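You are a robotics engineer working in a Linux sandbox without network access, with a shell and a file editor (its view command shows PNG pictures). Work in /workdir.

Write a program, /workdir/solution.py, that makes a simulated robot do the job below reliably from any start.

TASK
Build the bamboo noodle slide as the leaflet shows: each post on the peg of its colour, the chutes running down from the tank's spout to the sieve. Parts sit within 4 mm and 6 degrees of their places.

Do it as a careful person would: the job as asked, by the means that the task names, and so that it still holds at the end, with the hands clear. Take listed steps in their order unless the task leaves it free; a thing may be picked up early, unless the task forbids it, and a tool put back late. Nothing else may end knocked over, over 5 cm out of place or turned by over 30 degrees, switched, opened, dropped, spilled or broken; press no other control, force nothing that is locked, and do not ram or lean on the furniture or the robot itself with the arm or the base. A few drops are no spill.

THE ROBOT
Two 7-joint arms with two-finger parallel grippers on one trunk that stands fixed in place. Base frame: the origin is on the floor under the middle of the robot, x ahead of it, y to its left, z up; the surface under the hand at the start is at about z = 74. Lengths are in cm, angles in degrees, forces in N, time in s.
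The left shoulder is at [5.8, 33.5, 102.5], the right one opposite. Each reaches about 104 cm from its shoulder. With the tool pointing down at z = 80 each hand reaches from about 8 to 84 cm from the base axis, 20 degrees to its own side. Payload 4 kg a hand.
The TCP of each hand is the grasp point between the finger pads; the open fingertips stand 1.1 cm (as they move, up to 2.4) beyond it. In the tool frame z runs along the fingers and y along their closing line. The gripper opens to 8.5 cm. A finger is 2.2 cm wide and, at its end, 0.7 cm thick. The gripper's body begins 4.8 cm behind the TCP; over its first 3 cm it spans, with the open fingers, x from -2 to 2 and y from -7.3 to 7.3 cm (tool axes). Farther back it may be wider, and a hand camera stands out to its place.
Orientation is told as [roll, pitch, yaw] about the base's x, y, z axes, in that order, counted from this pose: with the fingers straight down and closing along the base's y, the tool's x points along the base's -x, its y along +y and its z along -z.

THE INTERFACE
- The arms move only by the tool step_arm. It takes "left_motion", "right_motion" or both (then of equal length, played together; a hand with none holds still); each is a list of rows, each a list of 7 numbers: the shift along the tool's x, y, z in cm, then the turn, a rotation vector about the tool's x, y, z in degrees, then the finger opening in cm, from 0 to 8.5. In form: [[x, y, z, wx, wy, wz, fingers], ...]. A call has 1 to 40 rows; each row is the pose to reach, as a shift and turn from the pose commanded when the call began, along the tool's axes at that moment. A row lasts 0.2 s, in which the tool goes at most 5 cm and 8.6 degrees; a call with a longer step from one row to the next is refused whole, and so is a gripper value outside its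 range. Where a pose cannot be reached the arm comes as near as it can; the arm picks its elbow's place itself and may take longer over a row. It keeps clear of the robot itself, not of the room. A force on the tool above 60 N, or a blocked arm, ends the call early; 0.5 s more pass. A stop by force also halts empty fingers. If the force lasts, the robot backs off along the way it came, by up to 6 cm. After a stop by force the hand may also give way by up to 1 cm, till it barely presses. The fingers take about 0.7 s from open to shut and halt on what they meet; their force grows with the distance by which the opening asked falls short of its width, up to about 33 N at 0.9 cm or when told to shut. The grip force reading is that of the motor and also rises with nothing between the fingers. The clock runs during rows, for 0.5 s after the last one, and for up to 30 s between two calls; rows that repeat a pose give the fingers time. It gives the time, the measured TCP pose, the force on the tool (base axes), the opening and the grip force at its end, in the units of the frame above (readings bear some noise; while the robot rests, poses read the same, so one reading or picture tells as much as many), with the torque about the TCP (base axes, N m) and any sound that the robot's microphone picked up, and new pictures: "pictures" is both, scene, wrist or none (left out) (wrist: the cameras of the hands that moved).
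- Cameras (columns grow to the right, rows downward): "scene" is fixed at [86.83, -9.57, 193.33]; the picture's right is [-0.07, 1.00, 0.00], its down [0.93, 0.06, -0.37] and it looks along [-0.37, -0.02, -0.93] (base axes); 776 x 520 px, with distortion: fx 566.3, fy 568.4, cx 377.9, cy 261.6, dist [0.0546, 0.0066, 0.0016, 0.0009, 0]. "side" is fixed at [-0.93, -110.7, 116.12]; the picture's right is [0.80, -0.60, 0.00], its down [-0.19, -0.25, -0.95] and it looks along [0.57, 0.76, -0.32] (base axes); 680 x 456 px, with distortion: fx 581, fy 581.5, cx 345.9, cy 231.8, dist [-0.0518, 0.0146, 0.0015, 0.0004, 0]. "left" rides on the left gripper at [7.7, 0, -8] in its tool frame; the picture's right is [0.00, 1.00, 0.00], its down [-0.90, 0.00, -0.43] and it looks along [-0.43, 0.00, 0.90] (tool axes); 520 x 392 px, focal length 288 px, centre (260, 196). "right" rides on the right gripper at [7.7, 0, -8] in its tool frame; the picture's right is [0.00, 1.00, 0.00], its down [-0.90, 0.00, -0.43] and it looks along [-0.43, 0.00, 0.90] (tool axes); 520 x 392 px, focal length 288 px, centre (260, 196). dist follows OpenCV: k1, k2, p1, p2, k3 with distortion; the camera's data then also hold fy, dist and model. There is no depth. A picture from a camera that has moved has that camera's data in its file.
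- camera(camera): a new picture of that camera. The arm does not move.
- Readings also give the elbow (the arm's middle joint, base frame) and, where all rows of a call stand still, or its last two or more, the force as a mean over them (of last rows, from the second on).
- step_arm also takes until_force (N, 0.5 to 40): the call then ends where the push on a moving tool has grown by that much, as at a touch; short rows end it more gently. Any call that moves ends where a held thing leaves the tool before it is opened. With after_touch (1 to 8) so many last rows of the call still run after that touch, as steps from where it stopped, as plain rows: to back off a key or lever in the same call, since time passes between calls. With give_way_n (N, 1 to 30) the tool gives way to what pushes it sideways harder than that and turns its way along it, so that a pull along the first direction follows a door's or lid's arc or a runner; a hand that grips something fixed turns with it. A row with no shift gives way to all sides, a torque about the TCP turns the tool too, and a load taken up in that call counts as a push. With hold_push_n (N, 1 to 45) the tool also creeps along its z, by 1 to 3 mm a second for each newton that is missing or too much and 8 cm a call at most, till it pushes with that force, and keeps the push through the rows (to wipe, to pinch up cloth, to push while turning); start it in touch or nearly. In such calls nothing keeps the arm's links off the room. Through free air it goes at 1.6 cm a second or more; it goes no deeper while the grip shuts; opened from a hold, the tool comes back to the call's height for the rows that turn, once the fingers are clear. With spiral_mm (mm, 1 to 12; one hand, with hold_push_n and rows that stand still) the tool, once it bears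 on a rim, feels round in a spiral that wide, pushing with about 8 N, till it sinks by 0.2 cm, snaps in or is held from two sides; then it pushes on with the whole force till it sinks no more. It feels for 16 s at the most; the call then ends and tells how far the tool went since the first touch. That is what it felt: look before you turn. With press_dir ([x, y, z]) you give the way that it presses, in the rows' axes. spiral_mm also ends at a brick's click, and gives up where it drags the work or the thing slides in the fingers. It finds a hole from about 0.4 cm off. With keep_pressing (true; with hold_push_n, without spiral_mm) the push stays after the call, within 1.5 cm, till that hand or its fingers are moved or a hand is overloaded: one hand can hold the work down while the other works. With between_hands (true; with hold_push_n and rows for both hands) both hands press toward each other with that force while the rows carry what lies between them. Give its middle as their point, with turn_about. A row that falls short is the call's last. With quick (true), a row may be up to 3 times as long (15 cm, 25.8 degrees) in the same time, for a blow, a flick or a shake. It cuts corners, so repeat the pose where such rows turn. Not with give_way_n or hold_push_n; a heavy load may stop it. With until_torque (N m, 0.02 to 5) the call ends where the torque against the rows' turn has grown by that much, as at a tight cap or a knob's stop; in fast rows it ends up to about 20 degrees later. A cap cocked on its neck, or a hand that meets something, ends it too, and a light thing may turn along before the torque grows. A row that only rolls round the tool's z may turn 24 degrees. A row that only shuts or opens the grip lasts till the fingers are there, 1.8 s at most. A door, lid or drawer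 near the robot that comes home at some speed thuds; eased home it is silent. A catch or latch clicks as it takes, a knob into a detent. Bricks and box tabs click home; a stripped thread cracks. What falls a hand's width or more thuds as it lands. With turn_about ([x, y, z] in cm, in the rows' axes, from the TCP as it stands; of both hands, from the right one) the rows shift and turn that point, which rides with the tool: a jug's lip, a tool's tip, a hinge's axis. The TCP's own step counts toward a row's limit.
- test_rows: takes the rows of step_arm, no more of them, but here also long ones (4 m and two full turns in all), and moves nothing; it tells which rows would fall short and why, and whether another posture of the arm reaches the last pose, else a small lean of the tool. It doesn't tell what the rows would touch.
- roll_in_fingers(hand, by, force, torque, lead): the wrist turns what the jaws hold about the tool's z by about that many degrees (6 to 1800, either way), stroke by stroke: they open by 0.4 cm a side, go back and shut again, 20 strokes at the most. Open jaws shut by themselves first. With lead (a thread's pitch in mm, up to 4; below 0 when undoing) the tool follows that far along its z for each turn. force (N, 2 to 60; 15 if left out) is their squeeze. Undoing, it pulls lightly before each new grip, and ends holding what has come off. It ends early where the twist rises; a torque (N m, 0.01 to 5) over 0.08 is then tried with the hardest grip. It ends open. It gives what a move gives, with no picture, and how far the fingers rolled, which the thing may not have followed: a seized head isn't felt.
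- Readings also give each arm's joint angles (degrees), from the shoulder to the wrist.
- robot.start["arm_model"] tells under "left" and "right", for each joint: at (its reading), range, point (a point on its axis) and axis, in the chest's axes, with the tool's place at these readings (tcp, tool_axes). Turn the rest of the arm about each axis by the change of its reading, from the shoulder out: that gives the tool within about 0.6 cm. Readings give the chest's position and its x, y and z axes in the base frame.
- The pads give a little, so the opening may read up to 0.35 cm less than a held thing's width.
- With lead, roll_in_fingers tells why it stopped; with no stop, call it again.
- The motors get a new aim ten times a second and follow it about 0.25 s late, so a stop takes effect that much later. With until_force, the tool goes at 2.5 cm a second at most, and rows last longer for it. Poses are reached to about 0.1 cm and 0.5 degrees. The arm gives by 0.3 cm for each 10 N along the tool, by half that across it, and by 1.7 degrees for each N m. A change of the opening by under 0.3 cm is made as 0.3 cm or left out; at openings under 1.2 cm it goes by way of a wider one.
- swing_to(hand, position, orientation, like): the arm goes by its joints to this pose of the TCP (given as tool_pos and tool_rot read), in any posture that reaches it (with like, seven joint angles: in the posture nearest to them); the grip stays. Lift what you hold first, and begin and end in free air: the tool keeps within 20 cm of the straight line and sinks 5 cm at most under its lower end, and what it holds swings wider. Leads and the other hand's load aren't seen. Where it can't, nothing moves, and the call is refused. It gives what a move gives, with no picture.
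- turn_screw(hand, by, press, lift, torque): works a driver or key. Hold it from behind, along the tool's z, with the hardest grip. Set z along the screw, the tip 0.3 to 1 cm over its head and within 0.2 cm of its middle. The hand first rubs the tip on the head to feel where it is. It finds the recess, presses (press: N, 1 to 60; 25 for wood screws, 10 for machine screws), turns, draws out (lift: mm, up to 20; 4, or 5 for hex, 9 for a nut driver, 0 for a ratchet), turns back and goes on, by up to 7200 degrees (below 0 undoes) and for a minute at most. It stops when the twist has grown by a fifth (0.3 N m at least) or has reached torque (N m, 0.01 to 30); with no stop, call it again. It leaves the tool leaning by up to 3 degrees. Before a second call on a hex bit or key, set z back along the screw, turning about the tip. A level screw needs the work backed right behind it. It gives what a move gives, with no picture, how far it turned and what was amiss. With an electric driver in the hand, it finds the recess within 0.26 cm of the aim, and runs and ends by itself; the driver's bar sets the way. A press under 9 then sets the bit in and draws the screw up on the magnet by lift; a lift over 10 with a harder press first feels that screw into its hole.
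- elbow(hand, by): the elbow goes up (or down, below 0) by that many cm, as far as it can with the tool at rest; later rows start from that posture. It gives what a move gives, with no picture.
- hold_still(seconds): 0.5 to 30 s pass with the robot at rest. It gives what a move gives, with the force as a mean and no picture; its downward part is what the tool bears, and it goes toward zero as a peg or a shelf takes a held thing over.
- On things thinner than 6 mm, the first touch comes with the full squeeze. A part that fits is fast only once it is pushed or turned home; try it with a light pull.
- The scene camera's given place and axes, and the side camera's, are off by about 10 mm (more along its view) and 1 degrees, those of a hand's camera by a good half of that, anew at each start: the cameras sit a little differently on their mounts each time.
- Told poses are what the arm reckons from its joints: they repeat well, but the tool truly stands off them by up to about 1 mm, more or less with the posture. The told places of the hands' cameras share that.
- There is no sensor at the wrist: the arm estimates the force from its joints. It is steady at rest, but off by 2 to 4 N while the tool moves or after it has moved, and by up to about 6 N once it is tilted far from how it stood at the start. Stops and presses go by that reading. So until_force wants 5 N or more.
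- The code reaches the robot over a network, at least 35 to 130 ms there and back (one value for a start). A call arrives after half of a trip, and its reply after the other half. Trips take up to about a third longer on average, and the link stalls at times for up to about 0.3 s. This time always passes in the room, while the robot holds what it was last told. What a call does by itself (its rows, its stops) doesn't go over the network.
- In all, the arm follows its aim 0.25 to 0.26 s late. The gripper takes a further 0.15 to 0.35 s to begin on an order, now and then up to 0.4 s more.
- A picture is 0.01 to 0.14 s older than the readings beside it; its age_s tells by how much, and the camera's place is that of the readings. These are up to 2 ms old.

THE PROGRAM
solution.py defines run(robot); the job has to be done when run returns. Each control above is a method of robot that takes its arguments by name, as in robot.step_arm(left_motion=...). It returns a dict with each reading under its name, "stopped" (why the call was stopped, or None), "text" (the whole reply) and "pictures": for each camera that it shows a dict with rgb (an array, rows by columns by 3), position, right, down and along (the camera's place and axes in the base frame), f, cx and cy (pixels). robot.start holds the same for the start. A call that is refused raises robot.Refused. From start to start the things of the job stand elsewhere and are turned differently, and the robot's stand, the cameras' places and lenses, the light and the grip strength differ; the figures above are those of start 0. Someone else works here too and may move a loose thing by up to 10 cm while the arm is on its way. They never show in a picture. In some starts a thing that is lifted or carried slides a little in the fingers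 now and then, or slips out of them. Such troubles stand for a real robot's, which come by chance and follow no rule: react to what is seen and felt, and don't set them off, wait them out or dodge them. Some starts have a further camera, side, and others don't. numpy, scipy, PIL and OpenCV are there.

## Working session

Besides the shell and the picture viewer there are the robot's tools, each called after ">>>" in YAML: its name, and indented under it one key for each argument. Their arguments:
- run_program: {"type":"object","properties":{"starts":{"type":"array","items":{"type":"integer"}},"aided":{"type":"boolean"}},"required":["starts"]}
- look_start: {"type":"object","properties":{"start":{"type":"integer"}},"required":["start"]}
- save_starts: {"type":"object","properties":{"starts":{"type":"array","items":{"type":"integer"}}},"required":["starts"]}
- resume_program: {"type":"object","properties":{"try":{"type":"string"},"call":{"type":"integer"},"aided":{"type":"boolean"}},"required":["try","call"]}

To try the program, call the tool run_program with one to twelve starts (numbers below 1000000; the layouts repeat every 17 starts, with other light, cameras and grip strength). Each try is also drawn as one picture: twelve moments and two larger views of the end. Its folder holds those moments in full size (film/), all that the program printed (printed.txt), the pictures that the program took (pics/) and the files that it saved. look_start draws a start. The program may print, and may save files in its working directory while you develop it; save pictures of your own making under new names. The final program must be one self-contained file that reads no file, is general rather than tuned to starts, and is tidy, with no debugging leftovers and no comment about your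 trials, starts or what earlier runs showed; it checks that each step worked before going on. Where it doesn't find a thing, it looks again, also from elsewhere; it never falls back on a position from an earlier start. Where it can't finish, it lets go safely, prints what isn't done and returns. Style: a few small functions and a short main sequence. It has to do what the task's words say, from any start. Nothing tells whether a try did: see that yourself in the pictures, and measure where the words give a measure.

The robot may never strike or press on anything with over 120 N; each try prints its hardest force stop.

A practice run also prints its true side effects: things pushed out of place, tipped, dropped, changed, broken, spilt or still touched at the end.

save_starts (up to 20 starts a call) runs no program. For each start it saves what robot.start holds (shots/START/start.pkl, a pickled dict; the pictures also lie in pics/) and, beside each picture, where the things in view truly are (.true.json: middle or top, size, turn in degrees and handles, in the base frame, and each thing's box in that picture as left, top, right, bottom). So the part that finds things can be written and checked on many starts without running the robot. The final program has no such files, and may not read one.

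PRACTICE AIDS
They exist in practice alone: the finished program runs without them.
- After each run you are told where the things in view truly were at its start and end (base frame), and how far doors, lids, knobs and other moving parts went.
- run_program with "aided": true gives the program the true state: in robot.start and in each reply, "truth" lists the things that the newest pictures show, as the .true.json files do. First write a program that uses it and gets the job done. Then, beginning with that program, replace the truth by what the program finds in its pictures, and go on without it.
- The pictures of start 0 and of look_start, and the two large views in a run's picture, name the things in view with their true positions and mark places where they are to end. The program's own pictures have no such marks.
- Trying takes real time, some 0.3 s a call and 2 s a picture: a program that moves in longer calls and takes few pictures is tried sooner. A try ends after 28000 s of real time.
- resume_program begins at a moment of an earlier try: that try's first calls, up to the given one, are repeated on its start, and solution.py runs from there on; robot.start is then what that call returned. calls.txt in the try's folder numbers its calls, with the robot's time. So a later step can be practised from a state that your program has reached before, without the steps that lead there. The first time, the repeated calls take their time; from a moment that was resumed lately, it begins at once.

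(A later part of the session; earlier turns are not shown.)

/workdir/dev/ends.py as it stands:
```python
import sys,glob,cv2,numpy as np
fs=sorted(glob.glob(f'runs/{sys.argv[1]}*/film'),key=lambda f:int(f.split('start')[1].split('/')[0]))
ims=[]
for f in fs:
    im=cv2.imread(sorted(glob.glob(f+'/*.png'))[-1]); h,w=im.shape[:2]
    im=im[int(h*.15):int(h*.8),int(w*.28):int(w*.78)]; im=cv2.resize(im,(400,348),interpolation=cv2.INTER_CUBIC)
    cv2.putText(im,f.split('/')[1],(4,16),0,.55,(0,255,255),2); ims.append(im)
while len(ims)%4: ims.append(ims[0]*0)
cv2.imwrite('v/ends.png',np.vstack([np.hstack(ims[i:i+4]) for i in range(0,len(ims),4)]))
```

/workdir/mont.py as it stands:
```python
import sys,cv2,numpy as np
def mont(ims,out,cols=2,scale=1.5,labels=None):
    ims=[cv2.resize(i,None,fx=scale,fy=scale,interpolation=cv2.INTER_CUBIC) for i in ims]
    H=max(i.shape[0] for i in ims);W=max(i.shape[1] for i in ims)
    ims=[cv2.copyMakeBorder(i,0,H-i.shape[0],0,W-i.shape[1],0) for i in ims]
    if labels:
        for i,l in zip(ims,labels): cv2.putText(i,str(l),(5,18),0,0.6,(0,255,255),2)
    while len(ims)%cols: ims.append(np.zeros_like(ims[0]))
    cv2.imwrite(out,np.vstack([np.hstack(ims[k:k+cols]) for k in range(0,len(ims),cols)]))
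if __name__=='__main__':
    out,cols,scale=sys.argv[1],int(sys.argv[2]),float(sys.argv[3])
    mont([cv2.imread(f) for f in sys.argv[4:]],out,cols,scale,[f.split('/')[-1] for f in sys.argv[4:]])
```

>>> run_program:
  starts: [135,141,142,143,144,145,146,147,148,149,150]

```text
start 135: the program ran to its end; ended at 663 s after 290 calls; force stops 0; side effects: none; picture: runs/062_start135/film.png
truly, at the start (base frame, cm): noodle slide base middle [47.7, -25.0, 75.7], turned -89.0 degrees; red-banded bamboo post middle [51.0, -2.0, 77.3], turned -90.0 degrees; red-banded bamboo post middle [73.9, 9.4, 76.5], turned 60.0 degrees; yellow-banded bamboo post middle [51.0, 4.2, 79.2], turned -90.0 degrees; yellow-banded bamboo post middle [58.1, 6.0, 79.2], turned 22.0 degrees; blue-banded bamboo post middle [51.0, 10.4, 81.1], turned -90.0 degrees; blue-banded bamboo post middle [57.8, 10.4, 81.1], turned -90.0 degrees; white-banded bamboo post middle [51.0, 16.6, 82.8], turned -90.0 degrees; white-banded bamboo post middle [57.8, 16.6, 82.8], turned -90.0 degrees; bamboo chute middle [47.1, -55.4, 77.2], turned 94.0 degrees; bamboo chute middle [54.2, -60.7, 77.2], turned -89.0 degrees; bamboo chute middle [60.7, -54.5, 77.2], turned -86.0 degrees; bamboo water tank middle [31.7, 23.3, 78.4], turned 10.0 degrees; cane spout middle [33.6, 10.1, 75.4], turned -178.0 degrees; tank lid middle [44.7, 27.9, 75.3], turned 166.0 degrees; striped dipping cup middle [43.2, 6.7, 77.1], turned -90.0 degrees
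truly, at the end (base frame, cm): noodle slide base middle [47.7, -25.0, 75.7], turned -89.0 degrees; red-banded bamboo post middle [38.6, -23.2, 78.1], turned -88.0 degrees; red-banded bamboo post middle [38.8, -34.2, 78.1], turned 20.0 degrees; yellow-banded bamboo post middle [54.3, -35.4, 80.0], turned -89.0 degrees; yellow-banded bamboo post middle [43.3, -35.6, 80.0], turned 38.0 degrees; blue-banded bamboo post middle [55.9, -19.8, 81.9], turned -89.0 degrees; blue-banded bamboo post middle [56.0, -30.8, 81.9], turned 75.0 degrees; white-banded bamboo post middle [53.1, -12.7, 83.6], turned -105.0 degrees; white-banded bamboo post middle [58.3, -12.6, 83.6], turned -90.0 degrees; bamboo chute middle [38.7, -28.8, 82.0], turned 91.0 degrees; bamboo chute middle [48.8, -35.5, 85.8], turned -179.0 degrees; bamboo chute middle [56.0, -25.4, 89.6], turned -89.0 degrees; bamboo water tank middle [55.7, -13.4, 94.6], turned -90.0 degrees; cane spout middle [55.7, -18.2, 93.9], turned -90.0 degrees; tank lid middle [55.8, -12.7, 99.2], turned -64.0 degrees; striped dipping cup middle [47.4, -29.0, 77.9], turned -45.0 degrees
Trying again: the right hand was stopped on its way.
The slide is built.

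start 141: the program ran to its end; ended at 750 s after 328 calls; force stops 0; side effects: none; picture: runs/062_start141/film.png
truly, at the start (base frame, cm): noodle slide base middle [49.2, -23.3, 75.7], turned -90.0 degrees; red-banded bamboo post middle [45.5, -2.3, 77.3], turned 47.0 degrees; red-banded bamboo post middle [56.7, 1.4, 77.3], turned 12.0 degrees; yellow-banded bamboo post middle [44.5, 12.4, 79.2], turned 74.0 degrees; yellow-banded bamboo post middle [62.5, 28.0, 78.4], turned -22.0 degrees; blue-banded bamboo post middle [51.0, 10.4, 81.1], turned -90.0 degrees; blue-banded bamboo post middle [57.8, 10.4, 81.1], turned -90.0 degrees; white-banded bamboo post middle [51.0, 16.6, 82.8], turned -90.0 degrees; white-banded bamboo post middle [57.8, 16.6, 82.8], turned -90.0 degrees; bamboo chute middle [45.0, -55.8, 77.2], turned 91.0 degrees; bamboo chute middle [51.8, -55.8, 77.2], turned 91.0 degrees; bamboo chute middle [59.7, -54.1, 77.2], turned 92.0 degrees; bamboo water tank middle [44.2, 25.3, 78.0], turned -25.0 degrees; cane spout middle [54.5, 17.7, 75.4], turned -91.0 degrees; tank lid middle [30.4, 1.7, 76.0], turned 107.0 degrees; striped dipping cup middle [43.2, 6.7, 77.1], turned -90.0 degrees
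truly, at the end (base frame, cm): noodle slide base middle [49.2, -23.3, 75.7], turned -90.0 degrees; red-banded bamboo post middle [40.0, -32.3, 78.1], turned 46.0 degrees; red-banded bamboo post middle [40.1, -21.3, 78.1], turned 15.0 degrees; yellow-banded bamboo post middle [55.6, -33.8, 80.0], turned 74.0 degrees; yellow-banded bamboo post middle [44.6, -33.7, 80.0], turned -9.0 degrees; blue-banded bamboo post middle [57.4, -18.3, 81.9], turned -90.0 degrees; blue-banded bamboo post middle [57.4, -29.3, 81.9], turned 135.0 degrees; white-banded bamboo post middle [54.9, -11.1, 83.6], turned -105.0 degrees; white-banded bamboo post middle [60.0, -11.1, 83.6], turned -90.0 degrees; bamboo chute middle [57.4, -23.8, 89.6], turned -90.0 degrees; bamboo chute middle [50.1, -33.8, 85.8], turned 179.0 degrees; bamboo chute middle [40.1, -26.9, 82.0], turned 90.0 degrees; bamboo water tank middle [57.5, -11.9, 94.6], turned -90.0 degrees; cane spout middle [57.5, -16.6, 93.9], turned 91.0 degrees; tank lid middle [57.4, -11.2, 99.2], turned 18.0 degrees; striped dipping cup middle [48.8, -27.2, 77.9], turned -90.0 degrees
Trying again: the chute does not go home in this grip.
The slide is built.

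start 142: the program ran to its end; ended at 788 s after 327 calls; force stops 0; side effects: none; picture: runs/062_start142/film.png
truly, at the start (base frame, cm): noodle slide base middle [46.6, -23.3, 75.7], turned -90.0 degrees; red-banded bamboo post middle [47.5, -2.7, 77.3], turned 106.0 degrees; red-banded bamboo post middle [33.0, 22.4, 75.2], turned -3.0 degrees; yellow-banded bamboo post middle [51.0, 4.2, 79.2], turned -90.0 degrees; yellow-banded bamboo post middle [74.9, 17.2, 78.4], turned -128.0 degrees; blue-banded bamboo post middle [51.0, 10.4, 81.1], turned -90.0 degrees; blue-banded bamboo post middle [57.8, 10.4, 81.1], turned -90.0 degrees; white-banded bamboo post middle [51.0, 16.6, 82.8], turned -90.0 degrees; white-banded bamboo post middle [57.8, 16.6, 82.8], turned -90.0 degrees; bamboo chute middle [46.9, -55.1, 77.2], turned 92.0 degrees; bamboo chute middle [53.7, -54.8, 77.2], turned 92.0 degrees; bamboo chute middle [60.5, -54.6, 77.2], turned -88.0 degrees; bamboo water tank middle [39.5, 21.9, 78.5], turned -4.0 degrees; cane spout middle [63.5, 23.6, 74.6], turned 13.0 degrees; tank lid middle [55.0, 25.6, 75.3], turned 148.0 degrees; striped dipping cup middle [40.7, 2.6, 77.1], turned 171.0 degrees
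truly, at the end (base frame, cm): noodle slide base middle [46.6, -23.3, 75.7], turned -90.0 degrees; red-banded bamboo post middle [37.5, -32.4, 78.1], turned 61.0 degrees; red-banded bamboo post middle [37.5, -21.4, 78.1], turned 139.0 degrees; yellow-banded bamboo post middle [53.0, -33.9, 80.0], turned -91.0 degrees; yellow-banded bamboo post middle [42.0, -33.8, 80.0], turned 171.0 degrees; blue-banded bamboo post middle [54.9, -18.4, 81.9], turned -90.0 degrees; blue-banded bamboo post middle [54.8, -29.3, 81.9], turned 75.0 degrees; white-banded bamboo post middle [52.2, -11.2, 83.6], turned -96.0 degrees; white-banded bamboo post middle [57.4, -11.2, 83.6], turned -90.0 degrees; bamboo chute middle [37.5, -26.9, 82.0], turned 90.0 degrees; bamboo chute middle [54.8, -23.9, 89.6], turned -90.0 degrees; bamboo chute middle [47.5, -33.8, 85.8], turned 180.0 degrees; bamboo water tank middle [54.8, -12.0, 94.6], turned -90.0 degrees; cane spout middle [54.8, -16.8, 93.9], turned -90.0 degrees; tank lid middle [54.8, -11.3, 99.2], turned 89.0 degrees; striped dipping cup middle [47.3, -19.5, 77.9], turned 170.0 degrees
Trying again: the left hand was stopped on its way.
Trying again: things have moved.
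The slide is built.

start 143: the program ran to its end; ended at 761 s after 313 calls; force stops 0; side effects: none; picture: runs/062_start143/film.png
truly, at the start (base frame, cm): noodle slide base middle [43.0, -8.8, 75.7], turned -92.0 degrees; red-banded bamboo post middle [46.0, 13.0, 77.3], turned -90.0 degrees; red-banded bamboo post middle [35.5, 39.2, 76.5], turned -126.0 degrees; yellow-banded bamboo post middle [46.0, 19.2, 79.2], turned -90.0 degrees; yellow-banded bamboo post middle [61.1, 32.3, 78.4], turned 105.0 degrees; blue-banded bamboo post middle [46.0, 25.4, 81.1], turned -90.0 degrees; blue-banded bamboo post middle [52.8, 25.4, 81.1], turned -90.0 degrees; white-banded bamboo post middle [46.0, 31.6, 82.8], turned -90.0 degrees; white-banded bamboo post middle [52.8, 31.6, 82.8], turned -90.0 degrees; bamboo chute middle [41.0, -40.9, 77.2], turned 90.0 degrees; bamboo chute middle [47.8, -40.9, 77.2], turned 90.0 degrees; bamboo chute middle [54.6, -40.9, 77.2], turned -90.0 degrees; bamboo water tank middle [44.1, 40.7, 78.0], turned 2.0 degrees; cane spout middle [37.1, 31.5, 75.4], turned 150.0 degrees; tank lid middle [30.2, 21.7, 76.1], turned -90.0 degrees; striped dipping cup middle [38.2, 21.7, 77.1], turned -90.0 degrees
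truly, at the end (base frame, cm): noodle slide base middle [43.0, -8.8, 75.7], turned -91.0 degrees; red-banded bamboo post middle [34.0, -6.7, 78.1], turned -92.0 degrees; red-banded bamboo post middle [33.7, -17.7, 78.1], turned -144.0 degrees; yellow-banded bamboo post middle [49.1, -19.5, 80.0], turned -91.0 degrees; yellow-banded bamboo post middle [38.1, -19.3, 80.0], turned 104.0 degrees; blue-banded bamboo post middle [51.1, -15.1, 81.9], turned 103.0 degrees; blue-banded bamboo post middle [51.4, -4.0, 81.9], turned -91.0 degrees; white-banded bamboo post middle [48.9, 3.2, 83.6], turned -84.0 degrees; white-banded bamboo post middle [54.1, 3.1, 83.6], turned -92.0 degrees; bamboo chute middle [51.2, -9.5, 89.6], turned -92.0 degrees; bamboo chute middle [43.6, -19.4, 85.8], turned 179.0 degrees; bamboo chute middle [33.9, -12.2, 82.0], turned 88.0 degrees; bamboo water tank middle [51.5, 2.3, 94.6], turned -92.0 degrees; cane spout middle [51.3, -2.5, 93.9], turned 88.0 degrees; tank lid middle [51.6, 3.1, 99.2], turned -98.0 degrees; striped dipping cup middle [43.7, -5.1, 77.9], turned -92.0 degrees
Trying again: things have moved.
Trying again: the left hand was stopped on its way.
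The slide is built.

start 144: the program ran to its end; ended at 677 s after 294 calls; force stops 0; side effects: none; picture: runs/062_start144/film.png
truly, at the start (base frame, cm): noodle slide base middle [47.4, -24.4, 75.7], turned -88.0 degrees; red-banded bamboo post middle [42.7, -2.1, 77.3], turned -3.0 degrees; red-banded bamboo post middle [77.6, 22.2, 76.5], turned 128.0 degrees; yellow-banded bamboo post middle [51.0, 4.2, 79.2], turned -90.0 degrees; yellow-banded bamboo post middle [37.2, -2.7, 79.2], turned -15.0 degrees; blue-banded bamboo post middle [51.0, 10.4, 81.1], turned -90.0 degrees; blue-banded bamboo post middle [57.8, 10.4, 81.1], turned -90.0 degrees; white-banded bamboo post middle [51.0, 16.6, 82.8], turned -90.0 degrees; white-banded bamboo post middle [57.8, 16.6, 82.8], turned -90.0 degrees; bamboo chute middle [46.5, -55.7, 77.2], turned 84.0 degrees; bamboo chute middle [53.2, -56.4, 77.2], turned 84.0 degrees; bamboo chute middle [60.1, -64.2, 77.2], turned 89.0 degrees; bamboo water tank middle [42.4, 14.3, 78.8], turned -90.0 degrees; cane spout middle [56.5, 0.8, 75.4], turned -21.0 degrees; tank lid middle [30.3, -1.4, 76.0], turned -83.0 degrees; striped dipping cup middle [43.2, 6.7, 77.1], turned -90.0 degrees
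truly, at the end (base frame, cm): noodle slide base middle [47.4, -24.4, 75.7], turned -88.0 degrees; red-banded bamboo post middle [38.6, -33.7, 78.1], turned -2.0 degrees; red-banded bamboo post middle [38.3, -22.7, 78.1], turned 26.0 degrees; yellow-banded bamboo post middle [54.1, -34.7, 80.0], turned -88.0 degrees; yellow-banded bamboo post middle [43.1, -35.0, 80.0], turned -14.0 degrees; blue-banded bamboo post middle [55.5, -19.1, 81.9], turned -88.0 degrees; blue-banded bamboo post middle [55.8, -30.1, 81.9], turned 137.0 degrees; white-banded bamboo post middle [52.6, -12.1, 83.6], turned -89.0 degrees; white-banded bamboo post middle [57.8, -11.9, 83.6], turned -89.0 degrees; bamboo chute middle [55.6, -24.7, 89.6], turned -88.0 degrees; bamboo chute middle [48.6, -34.8, 85.8], turned -178.0 degrees; bamboo chute middle [38.4, -28.2, 82.0], turned 92.0 degrees; bamboo water tank middle [55.3, -12.8, 94.6], turned -88.0 degrees; cane spout middle [55.5, -17.5, 93.9], turned 92.0 degrees; tank lid middle [55.3, -12.0, 99.2], turned -155.0 degrees; striped dipping cup middle [47.2, -28.4, 77.9], turned -92.0 degrees
Trying again: things have moved.
The slide is built.

start 145: the program ran to its end; ended at 438 s after 158 calls; force stops 0; side effects: none; picture: runs/062_start145/film.png
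truly, at the start (base frame, cm): noodle slide base middle [47.0, -24.0, 75.7], turned -90.0 degrees; red-banded bamboo post middle [50.9, -2.4, 77.3], turned -90.0 degrees; red-banded bamboo post middle [56.0, 2.6, 77.3], turned -59.0 degrees; yellow-banded bamboo post middle [50.9, 3.8, 79.2], turned -90.0 degrees; yellow-banded bamboo post middle [63.5, -17.2, 78.4], turned 164.0 degrees; blue-banded bamboo post middle [50.9, 10.0, 81.1], turned -90.0 degrees; blue-banded bamboo post middle [57.7, 10.0, 81.1], turned -90.0 degrees; white-banded bamboo post middle [50.8, 16.2, 82.8], turned -90.0 degrees; white-banded bamboo post middle [57.6, 16.2, 82.8], turned -90.0 degrees; bamboo chute middle [46.0, -56.2, 77.2], turned 99.0 degrees; bamboo chute middle [52.7, -55.1, 77.2], turned 99.0 degrees; bamboo chute middle [59.4, -54.1, 77.2], turned -81.0 degrees; bamboo water tank middle [42.3, 13.9, 78.8], turned -90.0 degrees; cane spout middle [30.2, -17.7, 74.6], turned -125.0 degrees; tank lid middle [33.3, -2.0, 76.1], turned -38.0 degrees; striped dipping cup middle [43.5, -1.5, 77.1], turned -106.0 degrees
truly, at the end (base frame, cm): noodle slide base middle [47.0, -24.0, 75.7], turned -90.0 degrees; red-banded bamboo post middle [50.9, -2.4, 77.3], turned -90.0 degrees; red-banded bamboo post middle [56.0, 2.6, 77.3], turned -59.0 degrees; yellow-banded bamboo post middle [50.9, 3.8, 79.2], turned -90.0 degrees; yellow-banded bamboo post middle [63.5, -17.2, 78.4], turned 164.0 degrees; blue-banded bamboo post middle [50.9, 10.0, 81.1], turned -90.0 degrees; blue-banded bamboo post middle [57.7, 10.0, 81.1], turned -90.0 degrees; white-banded bamboo post middle [50.8, 16.2, 82.8], turned -90.0 degrees; white-banded bamboo post middle [57.6, 16.2, 82.8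], turned -90.0 degrees; bamboo chute middle [46.0, -56.2, 77.2], turned 99.0 degrees; bamboo chute middle [52.7, -55.1, 77.2], turned 99.0 degrees; bamboo chute middle [59.4, -54.1, 77.2], turned -81.0 degrees; bamboo water tank middle [42.3, 13.9, 78.8], turned -90.0 degrees; cane spout middle [30.2, -17.7, 74.6], turned -125.0 degrees; tank lid middle [33.3, -2.0, 76.1], turned -38.0 degrees; striped dipping cup middle [47.6, -20.1, 77.9], turned -105.0 degrees
Trying again: the right hand was stopped on its way.
Trying again: the fingers missed the sieve.
Trying again: the sieve cannot be reached.
Trying again: the sieve cannot be reached.
Trying again: the sieve cannot be reached.
Trying again: the sieve cannot be reached.
Trying again: the sieve cannot be reached.
Trying again: the sieve cannot be reached.
Trying again: the sieve cannot be reached.
Trying again: the sieve cannot be reached.
Trying again: the sieve cannot be reached.
Trying again: the sieve cannot be reached.
Stopped: the sieve could not be put in its place.
Not in place: sieve, red post, red post, yellow post, yellow post, chute, chute, blue post, blue post, white post, white post, chute, tank, lid, spout.

start 146: the program ran to its end; ended at 741 s after 322 calls; force stops 0; side effects: none; picture: runs/062_start146/film.png
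truly, at the start (base frame, cm): noodle slide base middle [43.9, -25.4, 75.7], turned 2.0 degrees; red-banded bamboo post middle [44.1, -2.9, 77.3], turned -66.0 degrees; red-banded bamboo post middle [54.8, 0.1, 77.3], turned -53.0 degrees; yellow-banded bamboo post middle [46.0, 4.2, 79.2], turned -90.0 degrees; yellow-banded bamboo post middle [50.6, -0.6, 79.2], turned -173.0 degrees; blue-banded bamboo post middle [46.0, 10.4, 81.1], turned -90.0 degrees; blue-banded bamboo post middle [52.8, 10.4, 81.1], turned -90.0 degrees; white-banded bamboo post middle [46.0, 16.6, 82.8], turned -90.0 degrees; white-banded bamboo post middle [52.8, 16.6, 82.8], turned -90.0 degrees; bamboo chute middle [39.5, -54.1, 77.2], turned 89.0 degrees; bamboo chute middle [46.3, -54.2, 77.2], turned 89.0 degrees; bamboo chute middle [55.6, -57.6, 76.9], turned -113.0 degrees; bamboo water tank middle [60.1, 27.6, 78.0], turned 36.0 degrees; cane spout middle [32.2, 15.4, 75.4], turned -118.0 degrees; tank lid middle [56.6, -6.7, 75.8], turned -170.0 degrees; striped dipping cup middle [39.2, 8.6, 77.1], turned 99.0 degrees
truly, at the end (base frame, cm): noodle slide base middle [43.9, -25.4, 75.7], turned 2.0 degrees; red-banded bamboo post middle [53.2, -34.3, 78.1], turned -58.0 degrees; red-banded bamboo post middle [42.2, -34.6, 78.1], turned -67.0 degrees; yellow-banded bamboo post middle [54.6, -29.7, 80.0], turned -88.0 degrees; yellow-banded bamboo post middle [54.3, -18.7, 80.0], turned -171.0 degrees; blue-banded bamboo post middle [49.7, -17.1, 81.9], turned 81.0 degrees; blue-banded bamboo post middle [38.7, -17.3, 81.9], turned -88.0 degrees; white-banded bamboo post middle [31.4, -15.0, 83.6], turned -88.0 degrees; white-banded bamboo post middle [31.6, -20.2, 83.6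], turned -149.0 degrees; bamboo chute middle [44.2, -17.3, 89.6], turned 1.0 degrees; bamboo chute middle [54.4, -24.2, 85.8], turned -88.0 degrees; bamboo chute middle [47.7, -34.5, 82.0], turned -178.0 degrees; bamboo water tank middle [32.3, -17.6, 94.6], turned 1.0 degrees; cane spout middle [37.1, -17.4, 93.9], turned -178.0 degrees; tank lid middle [31.6, -17.6, 99.2], turned -169.0 degrees; striped dipping cup middle [47.9, -25.7, 77.9], turned 87.0 degrees
Trying again: the left hand was stopped on its way.
The slide is built.

start 147: the program ran to its end; ended at 656 s after 280 calls; force stops 0; side effects: none; picture: runs/062_start147/film.png
truly, at the start (base frame, cm): noodle slide base middle [47.0, -24.0, 75.7], turned -90.0 degrees; red-banded bamboo post middle [48.0, -3.0, 77.3], turned -125.0 degrees; red-banded bamboo post middle [73.4, 2.2, 76.5], turned -145.0 degrees; yellow-banded bamboo post middle [51.0, 4.2, 79.2], turned -90.0 degrees; yellow-banded bamboo post middle [29.7, -19.8, 78.4], turned 52.0 degrees; blue-banded bamboo post middle [51.0, 10.4, 81.1], turned -90.0 degrees; blue-banded bamboo post middle [57.8, 10.4, 81.1], turned -90.0 degrees; white-banded bamboo post middle [51.0, 16.6, 82.8], turned -90.0 degrees; white-banded bamboo post middle [57.8, 16.6, 82.8], turned -90.0 degrees; bamboo chute middle [46.5, -53.7, 77.2], turned 92.0 degrees; bamboo chute middle [53.3, -53.5, 77.2], turned 92.0 degrees; bamboo chute middle [60.1, -53.3, 77.2], turned -88.0 degrees; bamboo water tank middle [56.9, 28.1, 78.0], turned -80.0 degrees; cane spout middle [64.8, 17.1, 74.6], turned -3.0 degrees; tank lid middle [29.7, 5.9, 75.8], turned 2.0 degrees; striped dipping cup middle [44.9, 9.6, 77.1], turned 8.0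 degrees
truly, at the end (base frame, cm): noodle slide base middle [47.0, -24.0, 75.7], turned -90.0 degrees; red-banded bamboo post middle [37.9, -33.1, 78.1], turned 175.0 degrees; red-banded bamboo post middle [37.9, -22.1, 78.1], turned -174.0 degrees; yellow-banded bamboo post middle [53.4, -34.4, 80.0], turned -90.0 degrees; yellow-banded bamboo post middle [42.4, -34.5, 80.0], turned 36.0 degrees; blue-banded bamboo post middle [55.2, -19.0, 81.9], turned -90.0 degrees; blue-banded bamboo post middle [55.2, -30.0, 81.9], turned 75.0 degrees; white-banded bamboo post middle [52.6, -11.8, 83.6], turned -91.0 degrees; white-banded bamboo post middle [57.8, -11.8, 83.6], turned -89.0 degrees; bamboo chute middle [37.9, -27.6, 82.0], turned 90.0 degrees; bamboo chute middle [55.2, -24.4, 89.6], turned -90.0 degrees; bamboo chute middle [48.0, -34.5, 85.8], turned -180.0 degrees; bamboo water tank middle [55.2, -12.6, 94.6], turned -89.0 degrees; cane spout middle [55.4, -17.3, 93.9], turned -87.0 degrees; tank lid middle [55.2, -11.8, 99.2], turned -72.0 degrees; striped dipping cup middle [46.6, -28.0, 77.9], turned -37.0 degrees
The slide is built.

start 148: the program ran to its end; ended at 936 s after 380 calls; force stops 0; side effects: none; picture: runs/062_start148/film.png
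truly, at the start (base frame, cm): noodle slide base middle [46.2, -21.9, 75.7], turned 6.0 degrees; red-banded bamboo post middle [51.0, -2.0, 77.3], turned -90.0 degrees; red-banded bamboo post middle [47.1, 15.7, 77.3], turned 98.0 degrees; yellow-banded bamboo post middle [51.0, 4.2, 79.2], turned -90.0 degrees; yellow-banded bamboo post middle [58.3, 26.4, 78.4], turned -41.0 degrees; blue-banded bamboo post middle [51.0, 10.4, 81.1], turned -90.0 degrees; blue-banded bamboo post middle [57.8, 10.4, 81.1], turned -90.0 degrees; white-banded bamboo post middle [51.0, 16.6, 82.8], turned -90.0 degrees; white-banded bamboo post middle [57.8, 16.6, 82.8], turned -90.0 degrees; bamboo chute middle [44.9, -56.2, 77.2], turned 108.0 degrees; bamboo chute middle [51.3, -54.1, 77.2], turned 108.0 degrees; bamboo chute middle [57.8, -52.0, 77.2], turned -72.0 degrees; bamboo water tank middle [71.4, 25.4, 78.0], turned 127.0 degrees; cane spout middle [33.6, 23.0, 74.6], turned 134.0 degrees; tank lid middle [35.2, 6.7, 76.1], turned -90.0 degrees; striped dipping cup middle [43.2, 6.7, 77.1], turned -90.0 degrees
truly, at the end (base frame, cm): noodle slide base middle [46.2, -21.9, 75.7], turned 6.0 degrees; red-banded bamboo post middle [56.2, -29.9, 78.1], turned -82.0 degrees; red-banded bamboo post middle [45.2, -31.1, 78.1], turned -112.0 degrees; yellow-banded bamboo post middle [56.0, -14.4, 80.0], turned -84.0 degrees; yellow-banded bamboo post middle [57.1, -25.4, 80.0], turned -50.0 degrees; blue-banded bamboo post middle [40.3, -14.3, 81.9], turned -84.0 degrees; blue-banded bamboo post middle [51.2, -13.1, 81.9], turned -129.0 degrees; white-banded bamboo post middle [32.9, -12.4, 83.6], turned -159.0 degrees; white-banded bamboo post middle [33.5, -17.6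, 83.6], turned -157.0 degrees; bamboo chute middle [50.7, -30.5, 82.0], turned -174.0 degrees; bamboo chute middle [45.8, -13.7, 89.6], turned 6.0 degrees; bamboo chute middle [56.6, -19.9, 85.8], turned -84.0 degrees; bamboo water tank middle [34.0, -14.9, 94.6], turned 7.0 degrees; cane spout middle [38.8, -14.3, 93.9], turned 6.0 degrees; tank lid middle [33.3, -15.0, 99.2], turned -83.0 degrees; striped dipping cup middle [50.3, -21.8, 77.9], turned -84.0 degrees
Trying again: the right hand was stopped on its way.
Trying again: the left hand was stopped on its way.
Trying again: the left hand was stopped on its way.
The slide is built.

start 149: the program ran to its end; ended at 655 s after 283 calls; force stops 0; side effects: none; picture: runs/062_start149/film.png
truly, at the start (base frame, cm): noodle slide base middle [52.0, -14.0, 75.7], turned -90.0 degrees; red-banded bamboo post middle [46.5, 7.8, 77.3], turned 83.0 degrees; red-banded bamboo post middle [82.4, 20.6, 76.5], turned 164.0 degrees; yellow-banded bamboo post middle [56.0, 14.2, 79.2], turned -90.0 degrees; yellow-banded bamboo post middle [47.8, 24.1, 79.2], turned -128.0 degrees; blue-banded bamboo post middle [56.0, 20.4, 81.1], turned -90.0 degrees; blue-banded bamboo post middle [62.8, 20.4, 81.1], turned -90.0 degrees; white-banded bamboo post middle [56.0, 26.6, 82.8], turned -90.0 degrees; white-banded bamboo post middle [62.8, 26.6, 82.8], turned -90.0 degrees; bamboo chute middle [52.9, -44.9, 77.2], turned 93.0 degrees; bamboo chute middle [60.5, -53.4, 77.2], turned -87.0 degrees; bamboo chute middle [66.5, -44.1, 77.2], turned -87.0 degrees; bamboo water tank middle [48.3, 33.2, 78.0], turned 93.0 degrees; cane spout middle [56.8, 33.7, 74.6], turned 31.0 degrees; tank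 lid middle [37.5, 32.0, 75.7], turned -5.0 degrees; striped dipping cup middle [48.2, 16.7, 77.1], turned -90.0 degrees
truly, at the end (base frame, cm): noodle slide base middle [52.0, -14.0, 75.7], turned -90.0 degrees; red-banded bamboo post middle [42.9, -23.1, 78.1], turned 82.0 degrees; red-banded bamboo post middle [42.9, -12.1, 78.1], turned 75.0 degrees; yellow-banded bamboo post middle [58.4, -24.5, 80.0], turned -90.0 degrees; yellow-banded bamboo post middle [47.4, -24.5, 80.0], turned 156.0 degrees; blue-banded bamboo post middle [60.2, -20.0, 81.9], turned 134.0 degrees; blue-banded bamboo post middle [60.2, -9.0, 81.9], turned -105.0 degrees; white-banded bamboo post middle [57.6, -1.8, 83.6], turned -90.0 degrees; white-banded bamboo post middle [62.8, -1.8, 83.6], turned -75.0 degrees; bamboo chute middle [43.0, -17.6, 82.0], turned 90.0 degrees; bamboo chute middle [60.2, -14.5, 89.6], turned -90.0 degrees; bamboo chute middle [52.9, -24.6, 85.8], turned -180.0 degrees; bamboo water tank middle [60.3, -2.6, 94.6], turned -89.0 degrees; cane spout middle [60.4, -7.4, 93.9], turned -88.0 degrees; tank lid middle [60.3, -1.9, 99.2], turned -169.0 degrees; striped dipping cup middle [51.6, -18.0, 77.9], turned -60.0 degrees
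The slide is built.

start 150: the program ran to its end; ended at 644 s after 279 calls; force stops 0; side effects: none; picture: runs/062_start150/film.png
truly, at the start (base frame, cm): noodle slide base middle [52.1, -28.3, 75.7], turned -90.0 degrees; red-banded bamboo post middle [56.0, -7.0, 77.3], turned -90.0 degrees; red-banded bamboo post middle [40.5, 18.8, 76.5], turned 89.0 degrees; yellow-banded bamboo post middle [56.0, -0.8, 79.2], turned -90.0 degrees; yellow-banded bamboo post middle [73.4, 15.2, 78.4], turned 116.0 degrees; blue-banded bamboo post middle [56.0, 5.4, 81.1], turned -90.0 degrees; blue-banded bamboo post middle [62.8, 5.4, 81.1], turned -90.0 degrees; white-banded bamboo post middle [56.0, 11.6, 82.8], turned -90.0 degrees; white-banded bamboo post middle [62.8, 11.6, 82.8], turned -90.0 degrees; bamboo chute middle [52.1, -60.1, 77.2], turned 87.0 degrees; bamboo chute middle [58.9, -60.5, 77.2], turned 87.0 degrees; bamboo chute middle [72.6, -67.2, 76.9], turned -16.0 degrees; bamboo water tank middle [52.1, 23.2, 78.0], turned -83.0 degrees; cane spout middle [32.2, 11.6, 74.6], turned 114.0 degrees; tank lid middle [62.7, 19.8, 75.3], turned 147.0 degrees; striped dipping cup middle [48.2, 1.7, 77.1], turned -90.0 degrees
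truly, at the end (base frame, cm): noodle slide base middle [52.1, -28.3, 75.7], turned -90.0 degrees; red-banded bamboo post middle [43.0, -26.4, 78.1], turned -90.0 degrees; red-banded bamboo post middle [43.0, -37.4, 78.1], turned 89.0 degrees; yellow-banded bamboo post middle [58.5, -38.7, 80.0], turned -90.0 degrees; yellow-banded bamboo post middle [47.5, -38.8, 80.0], turned 116.0 degrees; blue-banded bamboo post middle [60.3, -23.3, 81.9], turned -105.0 degrees; blue-banded bamboo post middle [60.3, -34.2, 81.9], turned 90.0 degrees; white-banded bamboo post middle [62.9, -16.0, 83.6], turned -105.0 degrees; white-banded bamboo post middle [57.7, -16.1, 83.6], turned -89.0 degrees; bamboo chute middle [60.3, -28.7, 89.6], turned -90.0 degrees; bamboo chute middle [53.0, -38.8, 85.8], turned -180.0 degrees; bamboo chute middle [43.0, -31.9, 82.0], turned 90.0 degrees; bamboo water tank middle [60.3, -16.8, 94.6], turned -89.0 degrees; cane spout middle [60.4, -21.6, 93.9], turned -89.0 degrees; tank lid middle [60.3, -16.1, 99.2], turned 87.0 degrees; striped dipping cup middle [52.7, -24.4, 77.9], turned -89.0 degrees
The slide is built.
```

```bash
cd /workdir; python dev/ends.py 062; ls runs/062_start145/pics | grep png | tr '\n' ' '; P=runs/062_start145/pics; python mont.py v/a.png 5 0.6 $(ls $P/*_{right,left}.png | sort | sed -n 26,50p)
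```

```text
000_left.png 000_right.png 000_scene.png 000_side.png 004_right.png 007_right.png 009_right.png 012_right.png 015_right.png 017_right.png 020_right.png 024_left.png 026_left.png 029_left.png 032_left.png 034_left.png 037_left.png 040_left.png 043_left.png 047_right.png 050_right.png 054_right.png 060_right.png 066_right.png 069_right.png 075_right.png 080_right.png 084_left.png 091_left.png 096_left.png 100_right.png 108_right.png 110_right.png 113_right.png 117_left.png 125_right.png 128_right.png 130_right.png 132_right.png 135_right.png 137_right.png 139_right.png 141_right.png 144_right.png 146_right.png 148_right.png 150_right.png 153_right.png 155_right.png 157_right.png 159_right.png 162_right.png 164_right.png 166_right.png 168_right.png 170_right.png 173_right.png 175_right.png 177_right.png 179_right.png 181_right.png 184_right.png 186_right.png 188_right.png 190_right.png 
```

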